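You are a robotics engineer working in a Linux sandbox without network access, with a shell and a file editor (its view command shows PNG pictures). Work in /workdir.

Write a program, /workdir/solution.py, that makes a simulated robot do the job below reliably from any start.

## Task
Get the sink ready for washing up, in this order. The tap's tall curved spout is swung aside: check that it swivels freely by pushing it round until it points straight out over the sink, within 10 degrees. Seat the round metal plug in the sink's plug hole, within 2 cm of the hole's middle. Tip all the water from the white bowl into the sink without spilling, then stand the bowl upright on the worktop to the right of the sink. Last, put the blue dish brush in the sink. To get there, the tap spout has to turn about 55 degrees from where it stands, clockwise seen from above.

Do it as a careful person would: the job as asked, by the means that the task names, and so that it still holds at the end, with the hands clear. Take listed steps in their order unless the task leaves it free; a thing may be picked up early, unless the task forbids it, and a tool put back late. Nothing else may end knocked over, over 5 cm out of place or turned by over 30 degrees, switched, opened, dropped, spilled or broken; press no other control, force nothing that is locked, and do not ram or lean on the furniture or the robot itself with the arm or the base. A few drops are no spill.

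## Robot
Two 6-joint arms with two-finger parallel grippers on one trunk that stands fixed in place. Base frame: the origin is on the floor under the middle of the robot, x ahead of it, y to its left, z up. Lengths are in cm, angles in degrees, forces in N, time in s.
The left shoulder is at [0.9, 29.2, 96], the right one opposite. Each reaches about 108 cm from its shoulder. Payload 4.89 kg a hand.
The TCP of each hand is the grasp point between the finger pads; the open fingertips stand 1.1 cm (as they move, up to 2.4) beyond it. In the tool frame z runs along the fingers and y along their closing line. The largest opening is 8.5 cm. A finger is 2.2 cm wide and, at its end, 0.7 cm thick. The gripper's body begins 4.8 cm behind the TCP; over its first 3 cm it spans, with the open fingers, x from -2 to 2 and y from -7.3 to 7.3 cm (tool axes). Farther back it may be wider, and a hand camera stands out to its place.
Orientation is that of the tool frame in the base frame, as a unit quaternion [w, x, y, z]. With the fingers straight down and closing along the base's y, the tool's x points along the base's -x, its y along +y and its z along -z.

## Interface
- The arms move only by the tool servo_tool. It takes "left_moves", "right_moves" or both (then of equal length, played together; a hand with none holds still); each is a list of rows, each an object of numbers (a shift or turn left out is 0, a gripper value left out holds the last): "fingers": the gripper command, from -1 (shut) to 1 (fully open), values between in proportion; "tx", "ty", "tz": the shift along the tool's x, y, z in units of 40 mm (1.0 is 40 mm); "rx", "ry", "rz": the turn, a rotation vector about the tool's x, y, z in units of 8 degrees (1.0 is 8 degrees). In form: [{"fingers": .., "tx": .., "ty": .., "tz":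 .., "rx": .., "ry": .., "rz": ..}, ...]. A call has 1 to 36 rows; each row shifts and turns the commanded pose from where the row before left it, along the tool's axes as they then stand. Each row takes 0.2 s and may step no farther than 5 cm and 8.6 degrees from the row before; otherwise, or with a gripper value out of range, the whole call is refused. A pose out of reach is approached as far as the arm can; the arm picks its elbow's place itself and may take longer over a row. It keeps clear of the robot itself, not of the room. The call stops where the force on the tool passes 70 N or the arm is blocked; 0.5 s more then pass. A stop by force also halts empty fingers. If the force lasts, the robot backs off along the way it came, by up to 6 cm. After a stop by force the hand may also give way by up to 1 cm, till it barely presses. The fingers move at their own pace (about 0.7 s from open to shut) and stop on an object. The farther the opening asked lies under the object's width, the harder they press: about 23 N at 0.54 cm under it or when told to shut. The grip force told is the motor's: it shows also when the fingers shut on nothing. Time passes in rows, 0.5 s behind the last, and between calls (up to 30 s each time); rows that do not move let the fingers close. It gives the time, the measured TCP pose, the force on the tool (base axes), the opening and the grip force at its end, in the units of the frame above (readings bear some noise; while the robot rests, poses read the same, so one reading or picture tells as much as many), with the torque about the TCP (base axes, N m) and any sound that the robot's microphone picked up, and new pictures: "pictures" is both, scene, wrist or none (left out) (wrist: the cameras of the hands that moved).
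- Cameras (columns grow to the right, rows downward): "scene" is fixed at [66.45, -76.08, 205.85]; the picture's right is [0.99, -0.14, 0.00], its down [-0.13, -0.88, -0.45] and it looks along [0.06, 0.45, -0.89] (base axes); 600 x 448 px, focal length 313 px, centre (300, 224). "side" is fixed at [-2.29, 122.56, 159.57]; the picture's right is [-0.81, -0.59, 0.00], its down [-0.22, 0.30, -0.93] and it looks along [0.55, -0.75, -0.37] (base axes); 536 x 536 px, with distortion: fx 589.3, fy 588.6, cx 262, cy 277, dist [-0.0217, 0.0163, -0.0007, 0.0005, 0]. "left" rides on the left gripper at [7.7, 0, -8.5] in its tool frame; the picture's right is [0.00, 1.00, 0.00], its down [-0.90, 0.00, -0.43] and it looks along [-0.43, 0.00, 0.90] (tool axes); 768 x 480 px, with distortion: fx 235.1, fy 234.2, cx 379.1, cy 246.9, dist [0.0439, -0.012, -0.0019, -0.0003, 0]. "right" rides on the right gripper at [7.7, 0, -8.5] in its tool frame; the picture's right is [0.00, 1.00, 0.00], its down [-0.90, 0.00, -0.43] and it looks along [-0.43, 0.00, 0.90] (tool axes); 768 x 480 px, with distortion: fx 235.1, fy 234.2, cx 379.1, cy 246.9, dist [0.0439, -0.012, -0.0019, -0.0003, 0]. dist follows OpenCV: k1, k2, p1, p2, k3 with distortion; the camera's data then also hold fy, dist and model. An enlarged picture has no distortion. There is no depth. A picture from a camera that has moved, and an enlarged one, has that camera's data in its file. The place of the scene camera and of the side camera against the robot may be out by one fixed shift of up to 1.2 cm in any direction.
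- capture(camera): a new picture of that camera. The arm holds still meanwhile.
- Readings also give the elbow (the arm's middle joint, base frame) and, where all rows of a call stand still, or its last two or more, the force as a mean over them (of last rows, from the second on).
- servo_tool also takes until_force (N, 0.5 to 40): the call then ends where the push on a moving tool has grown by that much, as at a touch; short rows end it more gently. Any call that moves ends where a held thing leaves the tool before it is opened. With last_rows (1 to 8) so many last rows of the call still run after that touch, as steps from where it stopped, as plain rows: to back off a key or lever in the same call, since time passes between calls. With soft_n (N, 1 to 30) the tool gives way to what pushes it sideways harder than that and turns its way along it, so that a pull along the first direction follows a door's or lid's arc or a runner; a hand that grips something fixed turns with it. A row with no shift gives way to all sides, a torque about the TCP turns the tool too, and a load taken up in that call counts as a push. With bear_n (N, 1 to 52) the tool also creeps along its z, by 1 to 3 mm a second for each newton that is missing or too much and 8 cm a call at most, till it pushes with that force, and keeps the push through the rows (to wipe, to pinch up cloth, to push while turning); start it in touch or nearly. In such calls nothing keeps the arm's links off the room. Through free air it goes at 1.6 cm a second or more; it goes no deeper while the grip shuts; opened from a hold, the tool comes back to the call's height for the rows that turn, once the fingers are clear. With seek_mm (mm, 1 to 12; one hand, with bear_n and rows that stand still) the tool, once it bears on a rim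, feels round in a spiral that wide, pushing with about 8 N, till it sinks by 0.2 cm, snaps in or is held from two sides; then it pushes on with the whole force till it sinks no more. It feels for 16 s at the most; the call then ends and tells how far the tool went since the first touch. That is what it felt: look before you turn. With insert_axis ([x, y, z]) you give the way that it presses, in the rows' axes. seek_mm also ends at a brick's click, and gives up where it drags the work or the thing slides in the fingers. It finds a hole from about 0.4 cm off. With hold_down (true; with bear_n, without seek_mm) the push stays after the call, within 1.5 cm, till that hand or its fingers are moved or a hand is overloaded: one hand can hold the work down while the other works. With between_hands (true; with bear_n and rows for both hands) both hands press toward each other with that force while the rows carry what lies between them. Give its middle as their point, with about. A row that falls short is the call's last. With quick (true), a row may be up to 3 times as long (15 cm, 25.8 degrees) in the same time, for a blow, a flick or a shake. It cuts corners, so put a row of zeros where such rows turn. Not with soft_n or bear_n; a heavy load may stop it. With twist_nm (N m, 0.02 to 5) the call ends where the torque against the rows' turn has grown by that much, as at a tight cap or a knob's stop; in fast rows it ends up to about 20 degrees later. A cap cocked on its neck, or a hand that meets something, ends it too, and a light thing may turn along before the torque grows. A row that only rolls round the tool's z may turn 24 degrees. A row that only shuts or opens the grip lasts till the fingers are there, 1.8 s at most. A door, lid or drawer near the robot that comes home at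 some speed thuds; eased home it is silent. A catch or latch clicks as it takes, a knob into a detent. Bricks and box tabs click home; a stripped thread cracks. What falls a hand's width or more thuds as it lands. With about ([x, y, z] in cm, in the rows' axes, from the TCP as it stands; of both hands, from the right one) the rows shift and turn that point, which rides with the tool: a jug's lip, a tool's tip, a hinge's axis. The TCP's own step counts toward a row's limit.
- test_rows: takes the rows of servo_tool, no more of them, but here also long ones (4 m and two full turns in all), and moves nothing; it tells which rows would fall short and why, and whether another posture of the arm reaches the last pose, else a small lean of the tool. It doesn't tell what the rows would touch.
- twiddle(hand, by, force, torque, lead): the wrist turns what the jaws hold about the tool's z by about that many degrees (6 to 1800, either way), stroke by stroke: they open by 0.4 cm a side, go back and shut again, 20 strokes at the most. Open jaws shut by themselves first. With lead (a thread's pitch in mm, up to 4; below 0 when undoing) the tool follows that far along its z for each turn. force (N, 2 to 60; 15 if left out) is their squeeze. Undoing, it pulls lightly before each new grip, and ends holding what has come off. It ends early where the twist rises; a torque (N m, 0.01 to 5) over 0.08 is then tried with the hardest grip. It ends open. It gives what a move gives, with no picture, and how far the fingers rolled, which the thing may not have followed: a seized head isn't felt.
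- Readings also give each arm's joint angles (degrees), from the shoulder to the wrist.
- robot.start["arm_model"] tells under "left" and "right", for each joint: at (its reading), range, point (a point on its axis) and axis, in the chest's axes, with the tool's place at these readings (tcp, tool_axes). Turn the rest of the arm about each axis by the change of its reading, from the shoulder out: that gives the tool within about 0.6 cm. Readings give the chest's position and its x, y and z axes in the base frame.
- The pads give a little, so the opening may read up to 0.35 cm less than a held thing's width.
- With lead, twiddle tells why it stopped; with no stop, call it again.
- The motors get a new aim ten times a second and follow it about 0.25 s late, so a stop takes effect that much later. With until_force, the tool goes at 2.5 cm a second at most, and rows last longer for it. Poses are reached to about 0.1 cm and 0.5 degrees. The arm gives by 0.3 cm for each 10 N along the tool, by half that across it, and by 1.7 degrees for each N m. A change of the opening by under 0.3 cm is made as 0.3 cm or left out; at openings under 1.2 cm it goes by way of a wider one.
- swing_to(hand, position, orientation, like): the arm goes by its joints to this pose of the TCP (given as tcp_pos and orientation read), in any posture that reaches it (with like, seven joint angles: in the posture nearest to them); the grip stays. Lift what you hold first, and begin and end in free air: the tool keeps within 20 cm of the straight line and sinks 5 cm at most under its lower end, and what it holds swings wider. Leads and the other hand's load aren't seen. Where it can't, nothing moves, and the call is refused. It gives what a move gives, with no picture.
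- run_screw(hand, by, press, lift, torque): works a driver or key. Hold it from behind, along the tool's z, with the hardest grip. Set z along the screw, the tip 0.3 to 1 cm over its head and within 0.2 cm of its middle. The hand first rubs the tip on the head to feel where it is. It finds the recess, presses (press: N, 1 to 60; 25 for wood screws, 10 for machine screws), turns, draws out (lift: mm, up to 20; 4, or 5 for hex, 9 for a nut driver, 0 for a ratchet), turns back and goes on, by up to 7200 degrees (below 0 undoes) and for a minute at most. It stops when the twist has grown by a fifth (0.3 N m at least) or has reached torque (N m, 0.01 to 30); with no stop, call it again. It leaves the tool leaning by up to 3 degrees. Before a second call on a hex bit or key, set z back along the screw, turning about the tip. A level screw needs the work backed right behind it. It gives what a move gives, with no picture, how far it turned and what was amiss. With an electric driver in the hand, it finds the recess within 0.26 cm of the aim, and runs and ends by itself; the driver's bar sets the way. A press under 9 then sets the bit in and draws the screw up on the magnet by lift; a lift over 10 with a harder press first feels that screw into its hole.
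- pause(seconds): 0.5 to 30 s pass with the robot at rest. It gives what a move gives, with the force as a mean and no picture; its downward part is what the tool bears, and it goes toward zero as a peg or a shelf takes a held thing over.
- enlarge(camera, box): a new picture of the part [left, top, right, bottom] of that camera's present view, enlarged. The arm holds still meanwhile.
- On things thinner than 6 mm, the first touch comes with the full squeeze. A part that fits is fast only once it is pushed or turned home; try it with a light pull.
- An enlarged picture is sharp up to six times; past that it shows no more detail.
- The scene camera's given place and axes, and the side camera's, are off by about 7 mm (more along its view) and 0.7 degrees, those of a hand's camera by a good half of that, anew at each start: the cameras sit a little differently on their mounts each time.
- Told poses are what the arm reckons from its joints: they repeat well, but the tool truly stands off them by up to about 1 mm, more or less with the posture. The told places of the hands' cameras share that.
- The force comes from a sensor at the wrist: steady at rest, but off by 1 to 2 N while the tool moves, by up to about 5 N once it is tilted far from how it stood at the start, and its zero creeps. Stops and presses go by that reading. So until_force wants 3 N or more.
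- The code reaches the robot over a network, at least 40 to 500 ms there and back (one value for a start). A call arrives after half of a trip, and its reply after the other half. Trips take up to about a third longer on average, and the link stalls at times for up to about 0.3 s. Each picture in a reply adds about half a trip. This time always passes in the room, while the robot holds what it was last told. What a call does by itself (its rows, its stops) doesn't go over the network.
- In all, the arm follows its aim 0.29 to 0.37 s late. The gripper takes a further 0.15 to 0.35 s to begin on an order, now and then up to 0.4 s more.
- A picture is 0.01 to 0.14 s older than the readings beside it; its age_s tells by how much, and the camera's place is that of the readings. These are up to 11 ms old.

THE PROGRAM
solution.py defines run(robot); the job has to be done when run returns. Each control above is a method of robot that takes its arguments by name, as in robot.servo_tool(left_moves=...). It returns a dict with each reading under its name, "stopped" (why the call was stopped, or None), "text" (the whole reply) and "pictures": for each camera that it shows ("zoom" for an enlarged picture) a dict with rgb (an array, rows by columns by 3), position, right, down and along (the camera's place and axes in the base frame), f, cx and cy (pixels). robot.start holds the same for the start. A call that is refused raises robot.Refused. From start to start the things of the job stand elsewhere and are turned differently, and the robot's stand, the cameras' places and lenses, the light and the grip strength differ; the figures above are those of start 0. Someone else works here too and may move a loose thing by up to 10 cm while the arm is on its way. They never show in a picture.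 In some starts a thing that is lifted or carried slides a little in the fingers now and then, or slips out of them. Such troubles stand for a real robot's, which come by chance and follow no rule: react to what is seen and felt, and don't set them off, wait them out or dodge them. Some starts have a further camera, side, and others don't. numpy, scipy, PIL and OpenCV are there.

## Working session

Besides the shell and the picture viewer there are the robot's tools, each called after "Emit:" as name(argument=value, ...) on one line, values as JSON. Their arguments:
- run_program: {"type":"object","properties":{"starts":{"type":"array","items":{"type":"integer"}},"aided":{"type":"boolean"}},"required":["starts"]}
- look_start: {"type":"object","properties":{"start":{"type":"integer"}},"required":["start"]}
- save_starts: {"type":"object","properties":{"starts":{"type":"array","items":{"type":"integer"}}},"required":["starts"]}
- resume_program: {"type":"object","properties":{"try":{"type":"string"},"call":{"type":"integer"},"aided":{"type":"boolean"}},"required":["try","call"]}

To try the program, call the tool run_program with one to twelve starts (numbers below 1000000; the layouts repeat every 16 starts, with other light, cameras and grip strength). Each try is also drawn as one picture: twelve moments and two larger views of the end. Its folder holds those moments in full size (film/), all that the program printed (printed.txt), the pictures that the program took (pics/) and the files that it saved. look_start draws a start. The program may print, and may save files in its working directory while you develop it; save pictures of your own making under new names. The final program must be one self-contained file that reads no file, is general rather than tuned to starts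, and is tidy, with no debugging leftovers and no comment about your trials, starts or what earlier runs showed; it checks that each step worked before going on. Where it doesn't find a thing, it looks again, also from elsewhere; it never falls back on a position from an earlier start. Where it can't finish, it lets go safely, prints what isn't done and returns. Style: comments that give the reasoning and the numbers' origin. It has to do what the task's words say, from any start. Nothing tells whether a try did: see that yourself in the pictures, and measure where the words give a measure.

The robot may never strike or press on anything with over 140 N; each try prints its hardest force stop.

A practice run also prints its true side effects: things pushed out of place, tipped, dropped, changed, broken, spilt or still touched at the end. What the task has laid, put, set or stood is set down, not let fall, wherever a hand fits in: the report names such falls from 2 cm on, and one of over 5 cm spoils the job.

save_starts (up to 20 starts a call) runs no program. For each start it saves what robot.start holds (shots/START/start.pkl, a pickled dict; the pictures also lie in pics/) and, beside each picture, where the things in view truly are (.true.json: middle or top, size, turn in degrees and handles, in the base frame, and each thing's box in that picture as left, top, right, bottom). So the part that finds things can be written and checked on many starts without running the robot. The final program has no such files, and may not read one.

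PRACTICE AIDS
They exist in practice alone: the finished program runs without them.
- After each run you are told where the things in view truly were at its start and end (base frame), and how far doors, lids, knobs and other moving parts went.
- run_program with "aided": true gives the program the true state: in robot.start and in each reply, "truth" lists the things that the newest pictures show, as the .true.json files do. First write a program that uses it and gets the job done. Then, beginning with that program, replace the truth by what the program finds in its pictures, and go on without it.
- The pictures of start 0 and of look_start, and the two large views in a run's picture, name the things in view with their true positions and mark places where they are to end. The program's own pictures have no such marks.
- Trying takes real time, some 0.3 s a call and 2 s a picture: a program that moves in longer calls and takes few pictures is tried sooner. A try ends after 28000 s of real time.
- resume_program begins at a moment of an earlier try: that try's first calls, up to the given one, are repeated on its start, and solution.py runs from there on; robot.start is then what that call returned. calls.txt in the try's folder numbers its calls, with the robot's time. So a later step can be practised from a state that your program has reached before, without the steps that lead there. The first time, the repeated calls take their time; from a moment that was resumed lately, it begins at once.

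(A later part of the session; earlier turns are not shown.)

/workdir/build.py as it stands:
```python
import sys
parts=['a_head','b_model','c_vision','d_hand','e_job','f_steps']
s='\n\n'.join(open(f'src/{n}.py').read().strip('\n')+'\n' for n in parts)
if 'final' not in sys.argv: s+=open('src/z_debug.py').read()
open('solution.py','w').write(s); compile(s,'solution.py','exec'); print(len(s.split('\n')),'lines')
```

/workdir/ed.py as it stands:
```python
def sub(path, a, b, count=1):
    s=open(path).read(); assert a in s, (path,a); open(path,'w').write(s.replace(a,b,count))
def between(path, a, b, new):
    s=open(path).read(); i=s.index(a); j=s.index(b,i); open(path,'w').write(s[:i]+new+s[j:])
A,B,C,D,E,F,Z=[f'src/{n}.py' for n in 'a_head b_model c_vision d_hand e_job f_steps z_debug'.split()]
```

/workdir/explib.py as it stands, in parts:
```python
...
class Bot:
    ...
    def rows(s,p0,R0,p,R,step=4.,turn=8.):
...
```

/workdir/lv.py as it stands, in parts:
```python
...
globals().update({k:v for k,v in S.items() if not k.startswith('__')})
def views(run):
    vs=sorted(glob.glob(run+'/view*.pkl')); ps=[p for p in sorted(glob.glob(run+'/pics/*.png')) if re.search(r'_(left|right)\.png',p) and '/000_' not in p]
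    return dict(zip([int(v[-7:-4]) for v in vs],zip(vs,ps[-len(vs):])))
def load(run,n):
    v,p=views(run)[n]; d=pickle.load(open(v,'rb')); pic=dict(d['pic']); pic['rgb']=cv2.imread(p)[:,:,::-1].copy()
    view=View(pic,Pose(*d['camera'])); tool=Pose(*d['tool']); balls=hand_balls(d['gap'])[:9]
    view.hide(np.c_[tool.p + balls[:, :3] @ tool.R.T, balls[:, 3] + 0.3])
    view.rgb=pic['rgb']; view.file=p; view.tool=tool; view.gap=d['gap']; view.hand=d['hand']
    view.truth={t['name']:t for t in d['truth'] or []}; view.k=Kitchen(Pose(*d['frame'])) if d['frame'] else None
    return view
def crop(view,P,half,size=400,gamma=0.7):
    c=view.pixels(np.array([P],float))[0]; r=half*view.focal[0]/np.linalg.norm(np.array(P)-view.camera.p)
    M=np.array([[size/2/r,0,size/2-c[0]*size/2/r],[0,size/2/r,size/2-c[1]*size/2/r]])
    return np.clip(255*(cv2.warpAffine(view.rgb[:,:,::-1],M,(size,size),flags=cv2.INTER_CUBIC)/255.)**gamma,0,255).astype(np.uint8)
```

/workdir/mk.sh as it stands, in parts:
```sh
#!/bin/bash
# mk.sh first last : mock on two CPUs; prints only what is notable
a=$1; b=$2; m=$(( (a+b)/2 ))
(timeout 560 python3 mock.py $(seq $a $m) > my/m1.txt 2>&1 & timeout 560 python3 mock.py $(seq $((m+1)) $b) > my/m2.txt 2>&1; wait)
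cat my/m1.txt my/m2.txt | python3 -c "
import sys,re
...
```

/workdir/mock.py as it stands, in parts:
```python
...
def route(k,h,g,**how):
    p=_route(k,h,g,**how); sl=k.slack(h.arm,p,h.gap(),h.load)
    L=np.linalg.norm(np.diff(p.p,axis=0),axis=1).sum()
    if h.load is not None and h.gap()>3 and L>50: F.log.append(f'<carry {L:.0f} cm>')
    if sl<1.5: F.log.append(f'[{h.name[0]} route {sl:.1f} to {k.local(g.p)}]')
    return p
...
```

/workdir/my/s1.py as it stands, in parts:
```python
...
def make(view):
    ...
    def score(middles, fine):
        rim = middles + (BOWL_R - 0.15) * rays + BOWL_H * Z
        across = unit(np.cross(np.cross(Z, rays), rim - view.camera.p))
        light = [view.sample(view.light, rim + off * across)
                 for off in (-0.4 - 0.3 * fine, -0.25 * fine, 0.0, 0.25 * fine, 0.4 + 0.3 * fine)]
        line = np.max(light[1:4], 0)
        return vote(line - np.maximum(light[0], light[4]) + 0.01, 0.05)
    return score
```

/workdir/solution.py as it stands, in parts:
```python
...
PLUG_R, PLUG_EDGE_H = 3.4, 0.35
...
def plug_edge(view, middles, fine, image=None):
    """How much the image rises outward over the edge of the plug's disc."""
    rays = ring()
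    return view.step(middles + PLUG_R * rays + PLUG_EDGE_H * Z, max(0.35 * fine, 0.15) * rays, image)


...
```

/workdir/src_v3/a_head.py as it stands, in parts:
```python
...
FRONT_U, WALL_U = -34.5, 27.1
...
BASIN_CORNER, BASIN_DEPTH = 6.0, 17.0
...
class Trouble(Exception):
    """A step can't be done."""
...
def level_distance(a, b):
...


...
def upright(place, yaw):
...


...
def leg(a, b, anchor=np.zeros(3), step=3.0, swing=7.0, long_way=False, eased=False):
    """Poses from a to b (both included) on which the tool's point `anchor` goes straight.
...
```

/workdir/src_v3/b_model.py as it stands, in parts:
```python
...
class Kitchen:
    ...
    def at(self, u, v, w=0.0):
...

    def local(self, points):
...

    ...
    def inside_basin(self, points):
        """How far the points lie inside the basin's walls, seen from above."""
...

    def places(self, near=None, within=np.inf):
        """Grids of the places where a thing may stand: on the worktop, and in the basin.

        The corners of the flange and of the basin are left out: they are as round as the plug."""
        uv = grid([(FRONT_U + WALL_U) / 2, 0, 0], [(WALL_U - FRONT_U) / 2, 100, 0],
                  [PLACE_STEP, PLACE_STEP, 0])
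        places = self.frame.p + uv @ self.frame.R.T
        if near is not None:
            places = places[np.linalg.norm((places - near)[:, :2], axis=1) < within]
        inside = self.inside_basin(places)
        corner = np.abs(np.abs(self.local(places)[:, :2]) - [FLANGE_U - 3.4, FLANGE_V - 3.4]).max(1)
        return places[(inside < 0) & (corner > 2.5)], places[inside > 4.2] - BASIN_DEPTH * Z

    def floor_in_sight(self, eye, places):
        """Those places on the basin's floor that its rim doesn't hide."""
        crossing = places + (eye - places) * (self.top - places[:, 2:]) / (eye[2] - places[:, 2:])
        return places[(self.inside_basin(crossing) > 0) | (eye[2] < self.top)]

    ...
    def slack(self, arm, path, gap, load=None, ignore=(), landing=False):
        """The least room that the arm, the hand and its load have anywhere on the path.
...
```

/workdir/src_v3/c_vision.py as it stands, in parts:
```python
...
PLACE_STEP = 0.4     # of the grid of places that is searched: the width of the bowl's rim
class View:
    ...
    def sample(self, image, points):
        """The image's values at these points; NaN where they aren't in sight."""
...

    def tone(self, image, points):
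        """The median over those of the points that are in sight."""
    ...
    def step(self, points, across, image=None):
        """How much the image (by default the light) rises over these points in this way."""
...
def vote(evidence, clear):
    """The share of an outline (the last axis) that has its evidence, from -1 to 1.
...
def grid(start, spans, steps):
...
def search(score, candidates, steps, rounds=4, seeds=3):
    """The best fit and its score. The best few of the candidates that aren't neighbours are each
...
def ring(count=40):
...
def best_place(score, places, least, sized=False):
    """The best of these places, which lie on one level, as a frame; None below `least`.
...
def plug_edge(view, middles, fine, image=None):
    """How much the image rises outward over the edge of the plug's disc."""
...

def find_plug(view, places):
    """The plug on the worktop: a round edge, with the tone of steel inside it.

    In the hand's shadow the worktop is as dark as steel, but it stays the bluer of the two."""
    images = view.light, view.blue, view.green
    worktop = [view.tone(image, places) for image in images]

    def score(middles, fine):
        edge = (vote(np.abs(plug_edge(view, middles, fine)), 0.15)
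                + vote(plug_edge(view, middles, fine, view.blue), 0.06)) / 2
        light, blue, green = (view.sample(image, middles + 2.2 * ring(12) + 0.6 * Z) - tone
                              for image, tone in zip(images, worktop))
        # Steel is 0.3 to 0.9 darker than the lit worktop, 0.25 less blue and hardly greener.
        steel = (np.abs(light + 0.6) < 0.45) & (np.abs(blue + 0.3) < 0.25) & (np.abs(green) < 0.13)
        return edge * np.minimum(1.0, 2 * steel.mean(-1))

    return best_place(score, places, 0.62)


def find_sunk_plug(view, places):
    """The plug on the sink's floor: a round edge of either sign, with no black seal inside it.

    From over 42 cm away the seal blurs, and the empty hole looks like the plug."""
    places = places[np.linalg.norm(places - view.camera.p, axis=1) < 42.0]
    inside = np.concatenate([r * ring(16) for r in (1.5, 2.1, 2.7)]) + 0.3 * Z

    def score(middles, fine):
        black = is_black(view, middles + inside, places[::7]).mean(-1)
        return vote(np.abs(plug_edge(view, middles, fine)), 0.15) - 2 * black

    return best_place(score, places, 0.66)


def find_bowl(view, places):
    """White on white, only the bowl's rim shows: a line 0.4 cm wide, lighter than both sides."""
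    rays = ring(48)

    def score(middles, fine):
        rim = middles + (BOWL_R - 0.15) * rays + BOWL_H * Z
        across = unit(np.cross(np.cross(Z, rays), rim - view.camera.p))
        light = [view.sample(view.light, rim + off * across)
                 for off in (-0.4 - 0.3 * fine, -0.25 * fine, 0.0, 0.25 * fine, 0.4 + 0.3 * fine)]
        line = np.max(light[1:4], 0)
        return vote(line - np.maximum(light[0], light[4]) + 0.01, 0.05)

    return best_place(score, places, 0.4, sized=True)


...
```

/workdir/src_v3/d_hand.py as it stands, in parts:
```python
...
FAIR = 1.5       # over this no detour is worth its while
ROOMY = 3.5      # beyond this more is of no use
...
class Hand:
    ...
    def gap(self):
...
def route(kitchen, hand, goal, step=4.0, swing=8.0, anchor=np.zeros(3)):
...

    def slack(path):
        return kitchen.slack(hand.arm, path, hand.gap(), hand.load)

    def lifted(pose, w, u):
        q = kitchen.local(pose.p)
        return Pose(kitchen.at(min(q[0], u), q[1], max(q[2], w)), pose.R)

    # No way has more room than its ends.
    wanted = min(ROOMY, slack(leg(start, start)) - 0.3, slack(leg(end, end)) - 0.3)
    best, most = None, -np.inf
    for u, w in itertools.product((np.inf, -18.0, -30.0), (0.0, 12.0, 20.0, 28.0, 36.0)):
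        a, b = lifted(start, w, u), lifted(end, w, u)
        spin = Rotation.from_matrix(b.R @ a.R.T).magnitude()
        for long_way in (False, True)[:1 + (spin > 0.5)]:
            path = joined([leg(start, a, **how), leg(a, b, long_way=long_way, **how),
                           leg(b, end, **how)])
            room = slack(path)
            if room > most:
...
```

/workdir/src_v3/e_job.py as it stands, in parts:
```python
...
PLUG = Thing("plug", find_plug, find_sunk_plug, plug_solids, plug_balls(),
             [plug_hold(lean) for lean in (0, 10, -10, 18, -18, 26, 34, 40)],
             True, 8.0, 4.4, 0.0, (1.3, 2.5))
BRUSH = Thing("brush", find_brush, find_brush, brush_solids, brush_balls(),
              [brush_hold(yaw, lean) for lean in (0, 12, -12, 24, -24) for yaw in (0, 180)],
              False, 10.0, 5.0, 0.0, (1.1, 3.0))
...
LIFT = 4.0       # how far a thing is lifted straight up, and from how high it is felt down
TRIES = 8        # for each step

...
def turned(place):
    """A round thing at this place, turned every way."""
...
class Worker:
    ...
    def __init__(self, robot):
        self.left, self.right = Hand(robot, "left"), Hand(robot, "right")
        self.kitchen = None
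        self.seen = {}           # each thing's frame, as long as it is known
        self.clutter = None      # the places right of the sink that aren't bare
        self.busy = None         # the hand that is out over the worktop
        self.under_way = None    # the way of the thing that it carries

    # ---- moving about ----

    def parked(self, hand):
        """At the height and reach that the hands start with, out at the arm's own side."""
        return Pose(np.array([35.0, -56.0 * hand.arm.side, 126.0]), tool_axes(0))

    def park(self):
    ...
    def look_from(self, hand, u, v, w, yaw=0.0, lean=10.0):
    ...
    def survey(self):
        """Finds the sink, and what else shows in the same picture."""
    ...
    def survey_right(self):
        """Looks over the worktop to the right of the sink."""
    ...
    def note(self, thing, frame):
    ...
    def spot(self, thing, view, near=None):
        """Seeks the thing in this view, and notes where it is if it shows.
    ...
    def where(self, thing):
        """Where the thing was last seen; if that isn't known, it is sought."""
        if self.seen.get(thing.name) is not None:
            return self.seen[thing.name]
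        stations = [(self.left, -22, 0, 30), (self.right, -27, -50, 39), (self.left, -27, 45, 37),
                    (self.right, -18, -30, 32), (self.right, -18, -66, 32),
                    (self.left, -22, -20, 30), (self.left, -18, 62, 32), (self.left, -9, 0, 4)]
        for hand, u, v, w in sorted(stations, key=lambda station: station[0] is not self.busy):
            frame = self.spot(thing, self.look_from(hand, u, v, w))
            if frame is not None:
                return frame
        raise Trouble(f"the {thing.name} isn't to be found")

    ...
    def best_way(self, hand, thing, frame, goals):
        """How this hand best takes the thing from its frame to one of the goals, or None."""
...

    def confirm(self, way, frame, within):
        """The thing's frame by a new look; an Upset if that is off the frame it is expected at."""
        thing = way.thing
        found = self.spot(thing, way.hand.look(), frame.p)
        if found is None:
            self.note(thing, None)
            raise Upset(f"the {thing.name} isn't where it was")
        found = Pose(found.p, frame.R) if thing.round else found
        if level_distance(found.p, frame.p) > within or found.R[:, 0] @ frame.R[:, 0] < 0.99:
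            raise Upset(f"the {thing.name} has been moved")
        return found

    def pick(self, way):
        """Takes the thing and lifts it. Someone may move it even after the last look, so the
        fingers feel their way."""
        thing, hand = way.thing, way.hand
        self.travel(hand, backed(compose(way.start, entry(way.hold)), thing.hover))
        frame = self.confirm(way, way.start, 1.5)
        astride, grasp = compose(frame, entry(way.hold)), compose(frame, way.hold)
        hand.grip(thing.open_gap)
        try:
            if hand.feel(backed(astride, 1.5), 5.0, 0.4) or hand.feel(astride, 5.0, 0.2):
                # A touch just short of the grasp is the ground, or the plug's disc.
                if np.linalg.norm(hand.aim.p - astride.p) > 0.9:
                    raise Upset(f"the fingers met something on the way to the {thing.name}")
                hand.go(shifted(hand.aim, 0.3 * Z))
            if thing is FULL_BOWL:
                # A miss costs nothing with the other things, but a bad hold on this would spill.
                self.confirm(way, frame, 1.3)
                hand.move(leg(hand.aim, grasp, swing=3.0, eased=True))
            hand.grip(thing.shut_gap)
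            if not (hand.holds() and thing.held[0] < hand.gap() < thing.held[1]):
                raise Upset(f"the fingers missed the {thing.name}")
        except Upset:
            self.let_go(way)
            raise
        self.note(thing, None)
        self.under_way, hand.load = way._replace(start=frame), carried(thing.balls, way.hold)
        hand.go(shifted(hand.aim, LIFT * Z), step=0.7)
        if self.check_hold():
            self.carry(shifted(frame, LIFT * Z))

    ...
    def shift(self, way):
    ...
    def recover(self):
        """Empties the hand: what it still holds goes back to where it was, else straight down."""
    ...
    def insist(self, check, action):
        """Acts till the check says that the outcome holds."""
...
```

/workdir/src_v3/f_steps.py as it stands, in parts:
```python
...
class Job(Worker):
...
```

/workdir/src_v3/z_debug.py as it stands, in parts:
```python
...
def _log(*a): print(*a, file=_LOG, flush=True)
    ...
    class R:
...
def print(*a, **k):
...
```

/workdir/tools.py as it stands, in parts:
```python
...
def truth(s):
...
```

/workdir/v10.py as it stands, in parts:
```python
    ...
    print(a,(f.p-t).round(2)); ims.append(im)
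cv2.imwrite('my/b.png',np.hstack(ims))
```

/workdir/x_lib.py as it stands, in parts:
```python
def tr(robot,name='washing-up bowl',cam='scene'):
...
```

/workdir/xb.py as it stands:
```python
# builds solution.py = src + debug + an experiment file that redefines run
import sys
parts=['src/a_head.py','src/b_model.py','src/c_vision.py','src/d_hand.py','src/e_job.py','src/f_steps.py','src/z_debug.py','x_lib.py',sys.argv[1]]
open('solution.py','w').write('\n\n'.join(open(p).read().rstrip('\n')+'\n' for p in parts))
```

```bash
cd /workdir && python3 - <<'EOF'
from ed import *
sub(C,'''    """White on white, only the bowl's rim shows: a line 0.4 cm wide, lighter than both sides."""''',
'''    """White on white, only the bowl's rim shows: a line 0.4 cm wide, lighter than both its sides
    or, where the light falls on the wall inside it, than one of them."""''')
sub(C,'''        line = np.max(light[1:4], 0)
        return vote(line - np.maximum(light[0], light[4]) + 0.01, 0.05)

    return best_place(score, places, 0.4, sized=True)''','''        rises = np.max(light[1:4], 0) - [light[0], light[4]]
        return (2 * vote(rises.min(0) + 0.01, 0.05) + vote(rises.max(0) - 0.02, 0.1)) / 3

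    return best_place(score, places, 0.45, sized=True)''')
sub(E,"def confirm(self, way, frame, within):","def confirm(self, way, frame):")
sub(E,"level_distance(found.p, frame.p) > within or","level_distance(found.p, frame.p) > 1.5 or")
sub(E,"self.confirm(way, way.start, 1.5)","self.confirm(way, way.start)")
sub(E,"self.confirm(way, frame, 1.3)","self.confirm(way, frame)")
sub(E,"TRIES = 8        # for each step","TRIES = 12       # for each step")
sub(D,'''    # No way has more room than its ends.
    wanted = min(ROOMY, slack(leg(start, start)) - 0.3, slack(leg(end, end)) - 0.3)
''','''    # No way has more room than its ends. A load stays low, so that it can't fall far.
    wanted = min(ROOMY if hand.load is None else FAIR,
                 slack(leg(start, start)) - 0.3, slack(leg(end, end)) - 0.3)
''')
s=open('mock.py').read()
if 'high' not in s:
    s=s.replace("    if sl<1.5:","    if h.load is not None and p.p[:,2].max()>106: F.log.append(f'<carry high {p.p[:,2].max()-91:.0f} gap {h.gap():.1f}>')\n    if sl<1.2:")
    open('mock.py','w').write(s)
EOF
python3 build.py; ./mk.sh 0 15
```

```text
1587 lines
2 sim 396 <carry high 20 gap 1.9>
7 sim 390 <carry high 20 gap 1.1>
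14 sim 390 <carry high 20 gap 4.5>
15 sim 397 <carry high 20 gap 1.9>
16 done
```

```bash
cd /workdir && cat > x16.py <<'EOF'
def run(robot):
    job=Job(robot); job.survey()
    job.insist(job.spout_is_straight, job.push_spout)
    view=job.survey_right(); job.spot(PLUG,view); job.spot(BRUSH,view)
    k=job.kitchen
    for u,v in SPOTS:
        _log('==== spot',u,v)
        try:
            way=max((w for w in (job.best_way(h,PLUG,job.where(PLUG),turned(k.at(u,v,0.1))) for h in (job.right,job.left)) if w),key=lambda w:w.room,default=None)
            if way is None: _log('==== no way there'); continue
            job.shift(way); t=tr(robot,'plug',way.hand.name)
            job.note(PLUG,None)
            job.where(PLUG)
        except (Trouble,Upset) as e:
            _log('==== FAIL',e); job.recover()
            t=tr(robot,'plug','scene'); job.note(PLUG,upright(np.r_[t['centre'][:2],91],0))
    job.park()
SPOTS=[(-5,-29),(2,-27),(-8,-25.5),(5,-24.5),(-21,-25),(-14,-61)]
EOF
python3 xb.py x16.py
```

```text
(no output)
```

Emit:
run_program(starts=[5,35], aided=true)

```text
start 5: the program ran to its end; ended at 393 s after 139 calls; force stops 0; side effects: none; picture: runs/028_start5/film.png
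truly, at the start (base frame, cm): tap spout middle [103.3, 13.6, 118.2], turned to 55.0 degrees (shut 0.0, open 60.0); plug middle [83.8, -15.1, 92.3], turned 140.0 degrees; kitchen sink plug hole top [87.3, 20.0, 74.0], turned -90.0 degrees; washing-up bowl middle [64.0, 54.7, 95.2], turned 87.0 degrees; sink bowl middle [84.5, 20.0, 75.2], turned -90.0 degrees; right worktop top [83.8, -47.3, 91.0], turned -90.0 degrees; dish brush middle [70.3, -31.9, 93.0], turned -155.0 degrees; sink bowl inside top [84.3, 20.0, 74.0], turned -90.0 degrees
truly, at the end (base frame, cm): tap spout middle [100.0, 19.8, 118.2], turned to 1.4 degrees (shut 0.0, open 60.0); plug middle [65.7, -5.7, 92.6], turned 133.0 degrees; kitchen sink plug hole top [87.3, 20.0, 74.0], turned -90.0 degrees; washing-up bowl middle [64.0, 54.7, 95.2], turned 87.0 degrees; sink bowl middle [84.5, 20.0, 75.2], turned -90.0 degrees; right worktop top [83.8, -47.3, 91.0], turned -90.0 degrees; dish brush middle [70.3, -31.9, 93.0], turned -155.0 degrees; sink bowl inside top [84.3, 20.0, 74.0], turned -90.0 degrees
truly, parts that move: tap spout turns from 0 (shut) to 60 (open) degrees: 55 at the start, 1.4 to 55 on the way, 1.4 at the end; tap lever turns from 0 (shut) to 40 (open) degrees: -0 at the start, -0 to -0 on the way, -0 at the end; top drawer slides from 0 (shut) to 475 (open) mm: 0 at the start, 0 to 0 on the way, 0 at the end

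start 35: the program ran to its end; ended at 401 s after 130 calls; force stops 0; side effects: none; picture: runs/028_start35/film.png
truly, at the start (base frame, cm): tap spout middle [103.3, 18.6, 118.2], turned to 55.0 degrees (shut 0.0, open 60.0); plug middle [84.7, -8.1, 92.3], turned 121.0 degrees; kitchen sink plug hole top [87.3, 25.0, 74.0], turned -90.0 degrees; washing-up bowl middle [86.4, 62.4, 95.2], turned 61.0 degrees; sink bowl middle [84.5, 25.0, 75.2], turned -90.0 degrees; right worktop top [83.8, -42.3, 91.0], turned -90.0 degrees; dish brush middle [65.8, -22.9, 93.0], turned 177.0 degrees; sink bowl inside top [84.3, 25.0, 74.0], turned -90.0 degrees
truly, at the end (base frame, cm): tap spout middle [100.0, 24.9, 118.2], turned to 0.7 degrees (shut 0.0, open 60.0); plug middle [65.6, -0.6, 92.6], turned 138.0 degrees; kitchen sink plug hole top [87.3, 25.0, 74.0], turned -90.0 degrees; washing-up bowl middle [86.4, 62.4, 95.2], turned 61.0 degrees; sink bowl middle [84.5, 25.0, 75.2], turned -90.0 degrees; right worktop top [83.8, -42.3, 91.0], turned -90.0 degrees; dish brush middle [65.8, -22.9, 93.0], turned 177.0 degrees; sink bowl inside top [84.3, 25.0, 74.0], turned -90.0 degrees
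truly, parts that move: tap spout turns from 0 (shut) to 60 (open) degrees: 55 at the start, 0.7 to 55 on the way, 0.7 at the end; tap lever turns from 0 (shut) to 40 (open) degrees: -0 at the start, -0 to -0 on the way, -0 at the end; top drawer slides from 0 (shut) to 475 (open) mm: 0 at the start, 0 to 0 on the way, 0 at the end
```

```bash
cd /workdir && for s in 5 35; do awk '/==== spot/{f=1} f' runs/028_start$s/log.txt | grep -E "====|TRUTH|!!|spot plug" | sed -E 's/ +/ /g; s/spot plug view([0-9]*) (\[[^]]*\])? ?-> /\1 /; s/ [0-9.]*s$//; s/TRUTH \{.centre.: /T/; s/, .yaw.: [-0-9.]*//; s/, .foot.*//; s/\] 0>/]/; s/None q=/-/' | cut -c1-60 | tr '\n' ';' | sed 's/====/\n/g'; echo; done
```

```text
 spot -5 -29; 28 <[ 83.8 -15.22 91.25] q=[0.78]; 40 <[82.12 -9.71 91.25] q=[0.72]; T[82.0, -9.8, 92.5], 'tilt': 3; 43 <[82.22 -9.81 91.25] q=[0.68];
 spot 2 -27; 45 <[82.07 -9.81 91.25] q=[0.73]; 57 <[89.12 -7.38 91.25] q=[0.73]; T[89.0, -7.6, 92.6], 'tilt': 5; 60 -[0.57]; 62 <[89.27 -7.43 91.25] q=[0.74];
 spot -8 -25.5; 64 <[89.07 -7.38 91.25] q=[0.74]; 76 <[79.08 -6. 91.25] q=[0.74]; T[79.0, -6.0, 92.6], 'tilt': 0; 79 -[0.56]; 81 <[79.18 -5.95 91.25] q=[0.77];
 spot 5 -24.5; 83 <[79.13 -6. 91.25] q=[0.71]; 95 <[91.93 -4.99 91.25] q=[0.67]; T[91.7, -5.0, 92.6], 'tilt': 2; 98 -[0.54]; 100 <[92.08 -4.99 91.25] q=[0.64];
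 spot -21 -25; 102 <[91.88 -4.99 91.25] q=[0.68]; 114 -[0.33]; T[65.7, -5.7, 92.6], 'tilt': 0; 117 -[0.37]; 119 -[0.33]; 121 -[0.4]; 124 -[0.56]; 126 -[0.48]; 128 -[0.43]; 131 -[0.5]; 133 -[0.42, 0.48];
 FAIL the plug isn't to be found; T[65.7, -5.7, 92.6], 'tilt': 0;
 spot -14 -61; 137 -[0.31];
 FAIL the plug isn't where it was; T[65.7, -5.7, 92.6], 'tilt': 0;

 spot -5 -29; 29 <[84.73 -8.08 90.62] q=[0.78]; 41 <[81.93 -4.28 90.62] q=[0.69]; T[81.8, -4.5, 92.5], 'tilt': 3; 44 <[81.83 -4.23 90.62] q=[0.65];
 spot 2 -27; 46 <[81.93 -4.23 90.62] q=[0.75]; 58 <[88.88 -2.13 90.62] q=[0.68]; T[88.7, -2.6, 92.6], 'tilt': 4; 61 -[0.58]; 63 <[88.68 -2.43 90.62] q=[0.73];
 spot -8 -25.5; 67 -[0.51, 0.39];
 FAIL the plug isn't where it was; T[88.7, -2.6, 92.6], 'tilt': 4;
 spot 5 -24.5; 72 <[89.38 -2.08 90.62] q=[0.67]; 85 <[91.83 0.07 90.62] q=[0.71]; T[91.2, -0.1, 92.6], 'tilt': 2; 88 -[0.52]; 90 <[91.38 -0.03 90.62] q=[0.65];
 spot -21 -25; 92 <[91.53 0.12 90.62] q=[0.65]; 105 -[0.33]; T[65.6, -0.6, 92.6], 'tilt': 0; 108 -[0.37]; 110 -[0.37]; 112 -[0.37]; 115 -[0.58]; 117 -[0.46]; 119 -[0.39]; 122 -[0.48]; 124 -[0.42, 0.59];
 FAIL the plug isn't to be found; T[65.6, -0.6, 92.6], 'tilt': 0;
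 spot -14 -61; 128 -[0.37];
 FAIL the plug isn't where it was; T[65.6, -0.6, 92.6], 'tilt': 0;
```

```bash
cd /workdir && cat > v13.py <<'EOF'
from lv import *
import sys
ims=[]
for a in sys.argv[1:]:
    run,ns=a.split(':')
    for n in ns.split(','):
        v=load('runs/'+run,int(n))
        if 'plug' not in v.truth: continue
        t=v.truth['plug']['centre']; im=crop(v,t,9,260); cv2.putText(im,n,(3,16),0,.5,(0,255,0),1); ims.append(im)
ims+=[0*ims[0]]*(-len(ims)%6)
cv2.imwrite('my/b.png',np.vstack([np.hstack(ims[i:i+6]) for i in range(0,len(ims),6)]))
EOF
python3 v13.py 028_start35:29,61,67,88,90,105,108,110,115,117,122,124
```

```text
(no output)
```

View /workdir/my/b.png

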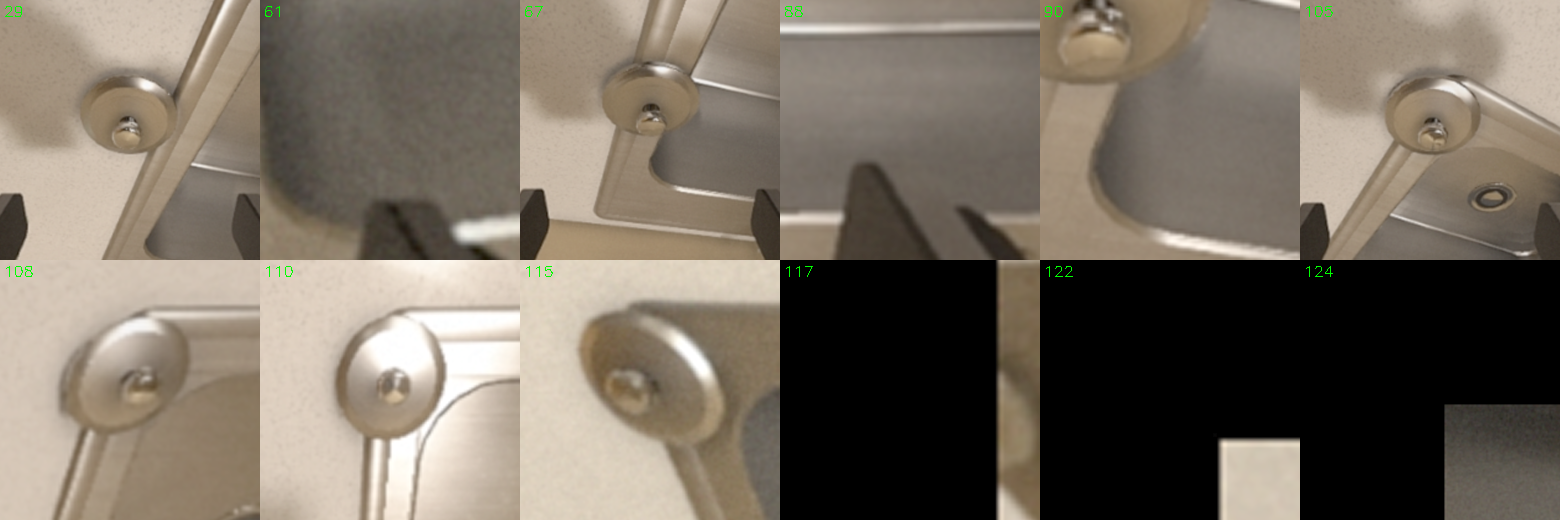

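```bash
cd /workdir && python3 - <<'EOF'
s=open('lv.py').read()
a=s.index('def views'); b=s.index('def load')
s=s[:a]+'''import json, functools
@functools.lru_cache(None)
def views(run):
    vs=sorted(glob.glob(run+'/view*.pkl')); ps=[p for p in sorted(glob.glob(run+'/pics/*.png')) if re.search(r'_(left|right)\\.png',p) and '/000_' not in p]
    out={}; j=0
    if len(ps)==len(vs): return dict(zip([int(v[-7:-4]) for v in vs],zip(vs,ps)))
    for v in vs:
        pos=np.array(pickle.load(open(v,'rb'))['pic']['position'])
        while np.linalg.norm(np.array(json.load(open(ps[j][:-4]+'.json'))['position'])-pos)>.06: j+=1
        out[int(v[-7:-4])]=(v,ps[j]); j+=1
    return out
'''+s[b:]
open('lv.py','w').write(s)
EOF
cat > v14.py <<'EOF'
from lv import *
import sys, multiprocessing as mp
L=[]
for run in sorted(glob.glob('runs/02[378]_*')):
    for l in open(run+'/log.txt'):
        m=re.match(r'\s+spot plug view(\d+)',l)
        if m: L.append((run,int(m.group(1))))
exec(open(sys.argv[1]).read())
def one(o):
    run,n=o; v=load(run,n)
    if v.k is None: v.k=load(run,sorted(views(run))[1]).k
    k=v.k; uv=grid([(FRONT_U+WALL_U)/2,-10,0],[(WALL_U-FRONT_U)/2,70,0],[.4,.4,0]); P=k.frame.p+uv@k.frame.R.T; P=P[k.inside_basin(P)<0]
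    sc=make(v,P); f=lambda rows,fine: sc(rows[:,None],fine)
    t=v.truth.get('plug'); t=np.array(t['centre']) if t else np.array([0,0,0.]); d=np.linalg.norm((P-t)[:,:2],axis=1) if t[2]>85 else np.full(len(P),99.)
    P2=P[(d>3)&np.isfinite(v.sample(v.light,P))]; b2,q2=search(f,P2,[.4,.4,0],3)
    if t[2]<85 or not np.isfinite(v.sample(v.light,t+3.4*ring())).mean()>.7: return [np.nan,np.nan,q2,0,*k.local(b2)[:2],0]
    b,q=search(f,P[d<2],[.4,.4,0],3)
    return [level_distance(b,t),q,q2,k.local(t)[1]>-30,*k.local(b2)[:2],np.linalg.norm(t-v.camera.p)]
with mp.Pool(2) as p: R=np.array(p.map(one,L),float)
for fl in (0,1):
  for lo,hi in ((0,32),(32,60),(60,200)):
    i=(R[:,3]==fl)&np.isfinite(R[:,0])&(R[:,6]>lo)&(R[:,6]<=hi); r=R[i]
    if len(r): print('flange' if fl else 'top',lo,len(r),'err',np.percentile(r[:,0],[50,100]).round(2),'q',np.percentile(r[:,1],[0,10,25,50]).round(2),'beaten',(r[:,1]<r[:,2]).sum())
print('false',np.percentile(R[:,2],[50,90,97,100]).round(2),[(L[j][0][5:],L[j][1],*R[j,4:6].round().tolist()) for j in np.argsort(-R[:,2])[:4]])
EOF
cat > my/p0.py <<'EOF'
def make(view,places):
    images = view.light, view.blue, view.green
    worktop = [view.tone(image, places) for image in images]
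    def score(middles, fine):
        e1=vote(np.abs(plug_edge(view, middles, fine)), 0.15); e2=vote(plug_edge(view, middles, fine, view.blue), 0.06)
        light, blue, green = (view.sample(image, middles + 2.2 * ring(12) + 0.6 * Z) - tone for image, tone in zip(images, worktop))
        steel = (np.abs(light + 0.6) < 0.45) & (np.abs(blue + 0.3) < 0.25) & (np.abs(green) < 0.13)
        steel=np.minimum(1.0, 2 * steel.mean(-1))
        knob=vote(np.abs(view.step(middles+0.75*ring(16)+2.0*Z,0.3*ring(16))),0.15)
        return EXPR
    return score
EOF
for e in "(e1+e2)\/2*steel" "(e1+(e2+knob)\/2)\/2*steel" "(e1+e2+knob)\/3*steel"; do echo "$e"; sed "s/EXPR/$e/" my/p0.py > my/p1.py; timeout 190 python3 v14.py my/p1.py; done
```

```text
(e1+e2)\/2*steel
(e1+(e2+knob)\/2)\/2*steel
(e1+e2+knob)\/3*steelmultiprocessing.pool.RemoteTraceback: 
"""
Traceback (most recent call last):
  File "/workdir/v14.py", line 15, in one
    P2=P[(d>3)&np.isfinite(v.sample(v.light,P))]; b2,q2=search(f,P2,[.4,.4,0],3)
                                                        ~~~~~~^^^^^^^^^^^^^^^^^^
  File "<string>", line 471, in search
ValueError: attempt to get argmax of an empty sequence
"""

The above exception was the direct cause of the following exception:

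Traceback (most recent call last):
  File "/workdir/v14.py", line 19, in <module>
    with mp.Pool(2) as p: R=np.array(p.map(one,L),float)
                                     ~~~~~^^^^^^^
ValueError: attempt to get argmax of an empty sequence
multiprocessing.pool.RemoteTraceback: 
"""
Traceback (most recent call last):
  File "/workdir/v14.py", line 15, in one
    P2=P[(d>3)&np.isfinite(v.sample(v.light,P))]; b2,q2=search(f,P2,[.4,.4,0],3)
                                                        ~~~~~~^^^^^^^^^^^^^^^^^^
  File "<string>", line 471, in search
ValueError: attempt to get argmax of an empty sequence
"""

The above exception was the direct cause of the following exception:

Traceback (most recent call last):
  File "/workdir/v14.py", line 19, in <module>
    with mp.Pool(2) as p: R=np.array(p.map(one,L),float)
                                     ~~~~~^^^^^^^
ValueError: attempt to get argmax of an empty sequence
multiprocessing.pool.RemoteTraceback: 
"""
Traceback (most recent call last):
  File "/workdir/v14.py", line 15, in one
    P2=P[(d>3)&np.isfinite(v.sample(v.light,P))]; b2,q2=search(f,P2,[.4,.4,0],3)
                                                        ~~~~~~^^^^^^^^^^^^^^^^^^
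  File "<string>", line 471, in search
ValueError: attempt to get argmax of an empty sequence
"""

The above exception was the direct cause of the following exception:

Traceback (most recent call last):
  File "/workdir/v14.py", line 19, in <module>
    with mp.Pool(2) as p: R=np.array(p.map(one,L),float)
                                     ~~~~~^^^^^^^
ValueError: attempt to get argmax of an empty sequence
```

```bash
cd /workdir && sed -i 's/P2=P\[(d>3)&np.isfinite(v.sample(v.light,P))\]; /P2=P[(d>3)\&np.isfinite(v.sample(v.light,P))]; P2=P2 if len(P2)>9 else P[d>3][:99]; /' v14.py; for e in "(e1+e2)\/2*steel" "(e1+(e2+knob)\/2)\/2*steel" "(e1+e2+knob)\/3*steel"; do echo "$e"; sed "s/EXPR/$e/" my/p0.py > my/p1.py; timeout 190 python3 v14.py my/p1.py 2>&1 | tail -7; done
```

```text
(e1+e2)\/2*steel
top 0 72 err [0.18 0.57] q [0.66 0.73 0.77 0.8 ] beaten 0
top 32 20 err [0.26 0.69] q [0.72 0.75 0.75 0.78] beaten 0
top 60 30 err [0.46 1.13] q [0.69 0.74 0.78 0.83] beaten 0
flange 0 19 err [0.23 0.86] q [0.51 0.66 0.68 0.72] beaten 0
flange 32 18 err [0.3  0.93] q [0.45 0.55 0.56 0.63] beaten 1
flange 60 3 err [0.43 0.96] q [0.52 0.53 0.54 0.57] beaten 0
false [0.41 0.57 0.58 0.66] [('023_start4', 47, -22.0, -23.0), ('023_start4', 42, -22.0, -23.0), ('028_start35', 119, -22.0, 24.0), ('023_start15', 5, -22.0, -24.0)]
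(e1+(e2+knob)\/2)\/2*steel
top 0 72 err [0.18 0.5 ] q [0.68 0.75 0.78 0.82] beaten 0
top 32 20 err [0.32 0.74] q [0.74 0.76 0.77 0.78] beaten 0
top 60 30 err [0.43 1.19] q [0.7  0.73 0.75 0.79] beaten 0
flange 0 19 err [0.25 0.79] q [0.59 0.7  0.72 0.76] beaten 0
flange 32 18 err [0.36 0.89] q [0.61 0.63 0.65 0.68] beaten 0
flange 60 3 err [0.37 0.43] q [0.59 0.59 0.59 0.6 ] beaten 0
false [0.47 0.54 0.58 0.63] [('023_start2', 54, -35.0, -33.0), ('027_start36', 42, -22.0, -23.0), ('028_start35', 119, -22.0, 24.0), ('027_start39', 30, -7.0, -24.0)]
(e1+e2+knob)\/3*steel
top 0 72 err [0.23 0.5 ] q [0.68 0.75 0.79 0.81] beaten 0
top 32 20 err [0.37 0.78] q [0.7  0.71 0.74 0.75] beaten 0
top 60 30 err [0.45 1.19] q [0.67 0.71 0.73 0.76] beaten 0
flange 0 19 err [0.25 0.79] q [0.6  0.71 0.73 0.76] beaten 0
flange 32 18 err [0.34 0.89] q [0.6  0.62 0.64 0.67] beaten 0
flange 60 3 err [0.37 0.53] q [0.58 0.58 0.59 0.59] beaten 0
false [0.49 0.55 0.59 0.64] [('027_start36', 42, -22.0, -23.0), ('023_start2', 54, -35.0, -33.0), ('027_start39', 30, -7.0, -24.0), ('027_start2', 78, 22.0, 4.0)]
```

```bash
cd /workdir && python3 - <<'EOF'
from ed import *
between(C,"def find_plug(view, places):","def find_sunk_plug",'''def find_plug(view, places):
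    """The plug on the worktop: a round edge, with the tone of steel and a knob inside it.

    In the hand's shadow the worktop is as dark as steel, but it stays the bluer of the two. On
    the sink's flange that is no help, and the knob tells the plug from the round corners."""
    images, rays = (view.light, view.blue, view.green), ring(16)
    worktop = [view.tone(image, places) for image in images]

    def score(middles, fine):
        edge = vote(np.abs(plug_edge(view, middles, fine)), 0.15)
        bluer = vote(plug_edge(view, middles, fine, view.blue), 0.06)
        knob = vote(np.abs(view.step(middles + 0.75 * rays + 2.0 * Z, 0.3 * rays)), 0.15)
        light, blue, green = (view.sample(image, middles + 2.2 * ring(12) + 0.6 * Z) - tone
                              for image, tone in zip(images, worktop))
        # Steel is 0.3 to 0.9 darker than the lit worktop, 0.25 less blue and hardly greener.
        steel = (np.abs(light + 0.6) < 0.45) & (np.abs(blue + 0.3) < 0.25) & (np.abs(green) < 0.13)
        return (2 * edge + bluer + knob) / 4 * np.minimum(1.0, 2 * steel.mean(-1))

    return best_place(score, places, 0.58)


''')
between(B,"    def places(self, near","    def floor_in_sight",'''    def places(self, near=None, within=np.inf):
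        """Grids of the places where a thing may stand: on the worktop, and in the basin."""
        uv = grid([(FRONT_U + WALL_U) / 2, 0, 0], [(WALL_U - FRONT_U) / 2, 100, 0],
                  [PLACE_STEP, PLACE_STEP, 0])
        places = self.frame.p + uv @ self.frame.R.T
        if near is not None:
            places = places[np.linalg.norm((places - near)[:, :2], axis=1) < within]
        inside = self.inside_basin(places)
        return places[inside < 0], places[inside > 4.2] - BASIN_DEPTH * Z

''')
between(E,"        stations = [(self.left, -22, 0, 30)","        raise Trouble(f\"the {thing.name} isn't to be found\")",'''        for station in sorted(self.stations, key=lambda station: station[0] is not self.busy):
            frame = self.spot(thing, self.look_from(*station))
            if frame is not None:
                # Should this prove a false sighting, the next search begins elsewhere.
                self.stations.remove(station)
                self.stations.append(station)
                return frame
''')
sub(E,'''        self.under_way = None    # the way of the thing that it carries
''','''        self.under_way = None    # the way of the thing that it carries
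        # From where a lost thing is sought, as hand, u, v, w: together they see all the worktop
        # in reach, and the last one the basin's floor.
        self.stations = [
            (self.left, -22, 0, 30), (self.right, -27, -50, 39), (self.left, -27, 45, 37),
            (self.right, -18, -30, 32), (self.right, -18, -66, 32), (self.left, -22, -20, 30),
            (self.left, -18, 62, 32), (self.left, -9, 0, 4)]
''')
EOF
grep -n "def between" -A6 ed.py; python3 build.py; sed -n '/def where/,/choosing a way/p' src/e_job.py; ./mk.sh 0 3
```

```text
3:def between(path, a, b, new):
4-    s=open(path).read(); i=s.index(a); j=s.index(b,i); open(path,'w').write(s[:i]+new+s[j:])
5-A,B,C,D,E,F,Z=[f'src/{n}.py' for n in 'a_head b_model c_vision d_hand e_job f_steps z_debug'.split()]
1592 lines
    def where(self, thing):
        """Where the thing was last seen; if that isn't known, it is sought."""
        if self.seen.get(thing.name) is not None:
            return self.seen[thing.name]
        for station in sorted(self.stations, key=lambda station: station[0] is not self.busy):
            frame = self.spot(thing, self.look_from(*station))
            if frame is not None:
                # Should this prove a false sighting, the next search begins elsewhere.
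                self.stations.remove(station)
                self.stations.append(station)
                return frame
        raise Trouble(f"the {thing.name} isn't to be found")

    # ---- choosing a way ----
2 sim 396 <carry high 20 gap 1.9>
4 done
```

```bash
cd /workdir && python3 xb.py x16.py
```

```text
(no output)
```

Emit:
run_program(starts=[35,53], aided=true)

```text
start 35: the program ran to its end; ended at 381 s after 134 calls; force stops 0; side effects: none; picture: runs/029_start35/film.png
truly, at the start (base frame, cm): tap spout middle [103.3, 18.6, 118.2], turned to 55.0 degrees (shut 0.0, open 60.0); plug middle [84.7, -8.1, 92.3], turned 121.0 degrees; kitchen sink plug hole top [87.3, 25.0, 74.0], turned -90.0 degrees; washing-up bowl middle [86.4, 62.4, 95.2], turned 61.0 degrees; sink bowl middle [84.5, 25.0, 75.2], turned -90.0 degrees; right worktop top [83.8, -42.3, 91.0], turned -90.0 degrees; dish brush middle [65.8, -22.9, 93.0], turned 177.0 degrees; sink bowl inside top [84.3, 25.0, 74.0], turned -90.0 degrees
truly, at the end (base frame, cm): tap spout middle [100.0, 24.9, 118.2], turned to 0.6 degrees (shut 0.0, open 60.0); plug middle [72.8, -36.5, 92.3], turned 108.0 degrees; kitchen sink plug hole top [87.3, 25.0, 74.0], turned -90.0 degrees; washing-up bowl middle [86.4, 62.4, 95.2], turned 61.0 degrees; sink bowl middle [84.5, 25.0, 75.2], turned -90.0 degrees; right worktop top [83.8, -42.3, 91.0], turned -90.0 degrees; dish brush middle [65.8, -22.9, 93.0], turned 177.0 degrees; sink bowl inside top [84.3, 25.0, 74.0], turned -90.0 degrees
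truly, parts that move: tap spout turns from 0 (shut) to 60 (open) degrees: 55 at the start, 0.6 to 55 on the way, 0.6 at the end; tap lever turns from 0 (shut) to 40 (open) degrees: -0 at the start, -0 to -0 on the way, -0 at the end; top drawer slides from 0 (shut) to 475 (open) mm: 0 at the start, 0 to 0 on the way, 0 at the end; second drawer slides from 0 (shut) to 475 (open) mm: 0 at the start, 0 to 0 on the way, 0 at the end

start 53: the program ran to its end; ended at 331 s after 123 calls; force stops 0; side effects: none; picture: runs/029_start53/film.png
truly, at the start (base frame, cm): tap spout middle [103.3, 13.6, 118.2], turned to 55.0 degrees (shut 0.0, open 60.0); plug middle [83.8, -15.1, 92.3], turned 140.0 degrees; kitchen sink plug hole top [87.3, 20.0, 74.0], turned -90.0 degrees; washing-up bowl middle [64.0, 54.7, 95.2], turned 87.0 degrees; sink bowl middle [84.5, 20.0, 75.2], turned -90.0 degrees; right worktop top [83.8, -47.3, 91.0], turned -90.0 degrees; dish brush middle [70.3, -31.9, 93.0], turned -155.0 degrees; sink bowl inside top [84.3, 20.0, 74.0], turned -90.0 degrees
truly, at the end (base frame, cm): tap spout middle [100.0, 20.1, 118.2], turned to -1.0 degrees (shut 0.0, open 60.0); plug middle [73.5, -41.0, 92.3], turned 111.0 degrees; kitchen sink plug hole top [87.3, 20.0, 74.0], turned -90.0 degrees; washing-up bowl middle [64.0, 54.7, 95.2], turned 87.0 degrees; sink bowl middle [84.5, 20.0, 75.2], turned -90.0 degrees; right worktop top [83.8, -47.3, 91.0], turned -90.0 degrees; dish brush middle [70.3, -31.9, 93.0], turned -155.0 degrees; sink bowl inside top [84.3, 20.0, 74.0], turned -90.0 degrees
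truly, parts that move: tap spout turns from 0 (shut) to 60 (open) degrees: 55 at the start, -1 to 55 on the way, -1 at the end; tap lever turns from 0 (shut) to 40 (open) degrees: -0 at the start, -0 to -0 on the way, -0 at the end; top drawer slides from 0 (shut) to 475 (open) mm: 0 at the start, 0 to 0 on the way, 0 at the end; second drawer slides from 0 (shut) to 475 (open) mm: 0 at the start, 0 to 0 on the way, 0 at the end
```

```bash
cd /workdir && grep -c "FAIL\|no way" runs/029_start*/log.txt; python3 build.py final; awk 'length>100{print FILENAME": "FNR": "length}' solution.py; python3 - <<'EOF'
import ast,re,collections
s=open('solution.py').read(); t=ast.parse(s)
names=collections.Counter(re.findall(r'[A-Za-z_]\w*',s))
defs=[n.name for n in ast.walk(t) if isinstance(n,(ast.FunctionDef,ast.ClassDef))]
for n in ast.walk(t):
    if isinstance(n,ast.Name) and isinstance(n.ctx,ast.Store): defs.append(n.id)
    if isinstance(n,ast.Attribute) and isinstance(n.ctx,ast.Store): defs.append(n.attr)
    if isinstance(n,ast.arg): defs.append(n.arg)
print('used once:',sorted({d for d in defs if names[d]<2}))
print([l.strip() for l in s.split('\n') if re.search(r'\b(trial|starts?\b.*\d|earlier|runs?\b|debug|truth)',l)])
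EOF
python3 -m pyflakes solution.py 2>&1 | head; cp -r src/* src_v3/
```

```text
runs/029_start35/log.txt:0
runs/029_start53/log.txt:1
1521 lines
solution.py: 597: 101
used once: []
['slack(leg(start, start)) - 0.3, slack(leg(end, end)) - 0.3)', 'hangs straight under its rim. So the jaws are told to shut before the water runs (from 22', 'self.left.wait(3.0)                      # for the stream to run dry', 'def run(robot):']
python3.13: No module named pyflakes
```

```bash
cd /workdir && grep -B1 "FAIL\|no way" runs/029_start53/log.txt | cut -c1-120; python3 - <<'EOF'
from ed import *
sub(C,"""    return view.step(middles + PLUG_R * rays + PLUG_EDGE_H * Z, max(0.35 * fine, 0.15) * rays, image)""",
"""    edge = middles + PLUG_R * rays + PLUG_EDGE_H * Z
    return view.step(edge, max(0.35 * fine, 0.15) * rays, image)""")
EOF
python3 build.py final; awk 'length>100' solution.py; tail -5 solution.py
```

```text
    #35 t=114 r rows=1  at=[ 83.8 -15.1 102.8] e=0.10/0.2 F=[-0.2, 0.3, -0.7] gap=8.5 gf=0.1  
==== FAIL the fingers missed the plug
1522 lines
    try:
        job.recover()
        job.park()
    except failures as failure:
        print("The hand isn't drawn back:", failure)
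```

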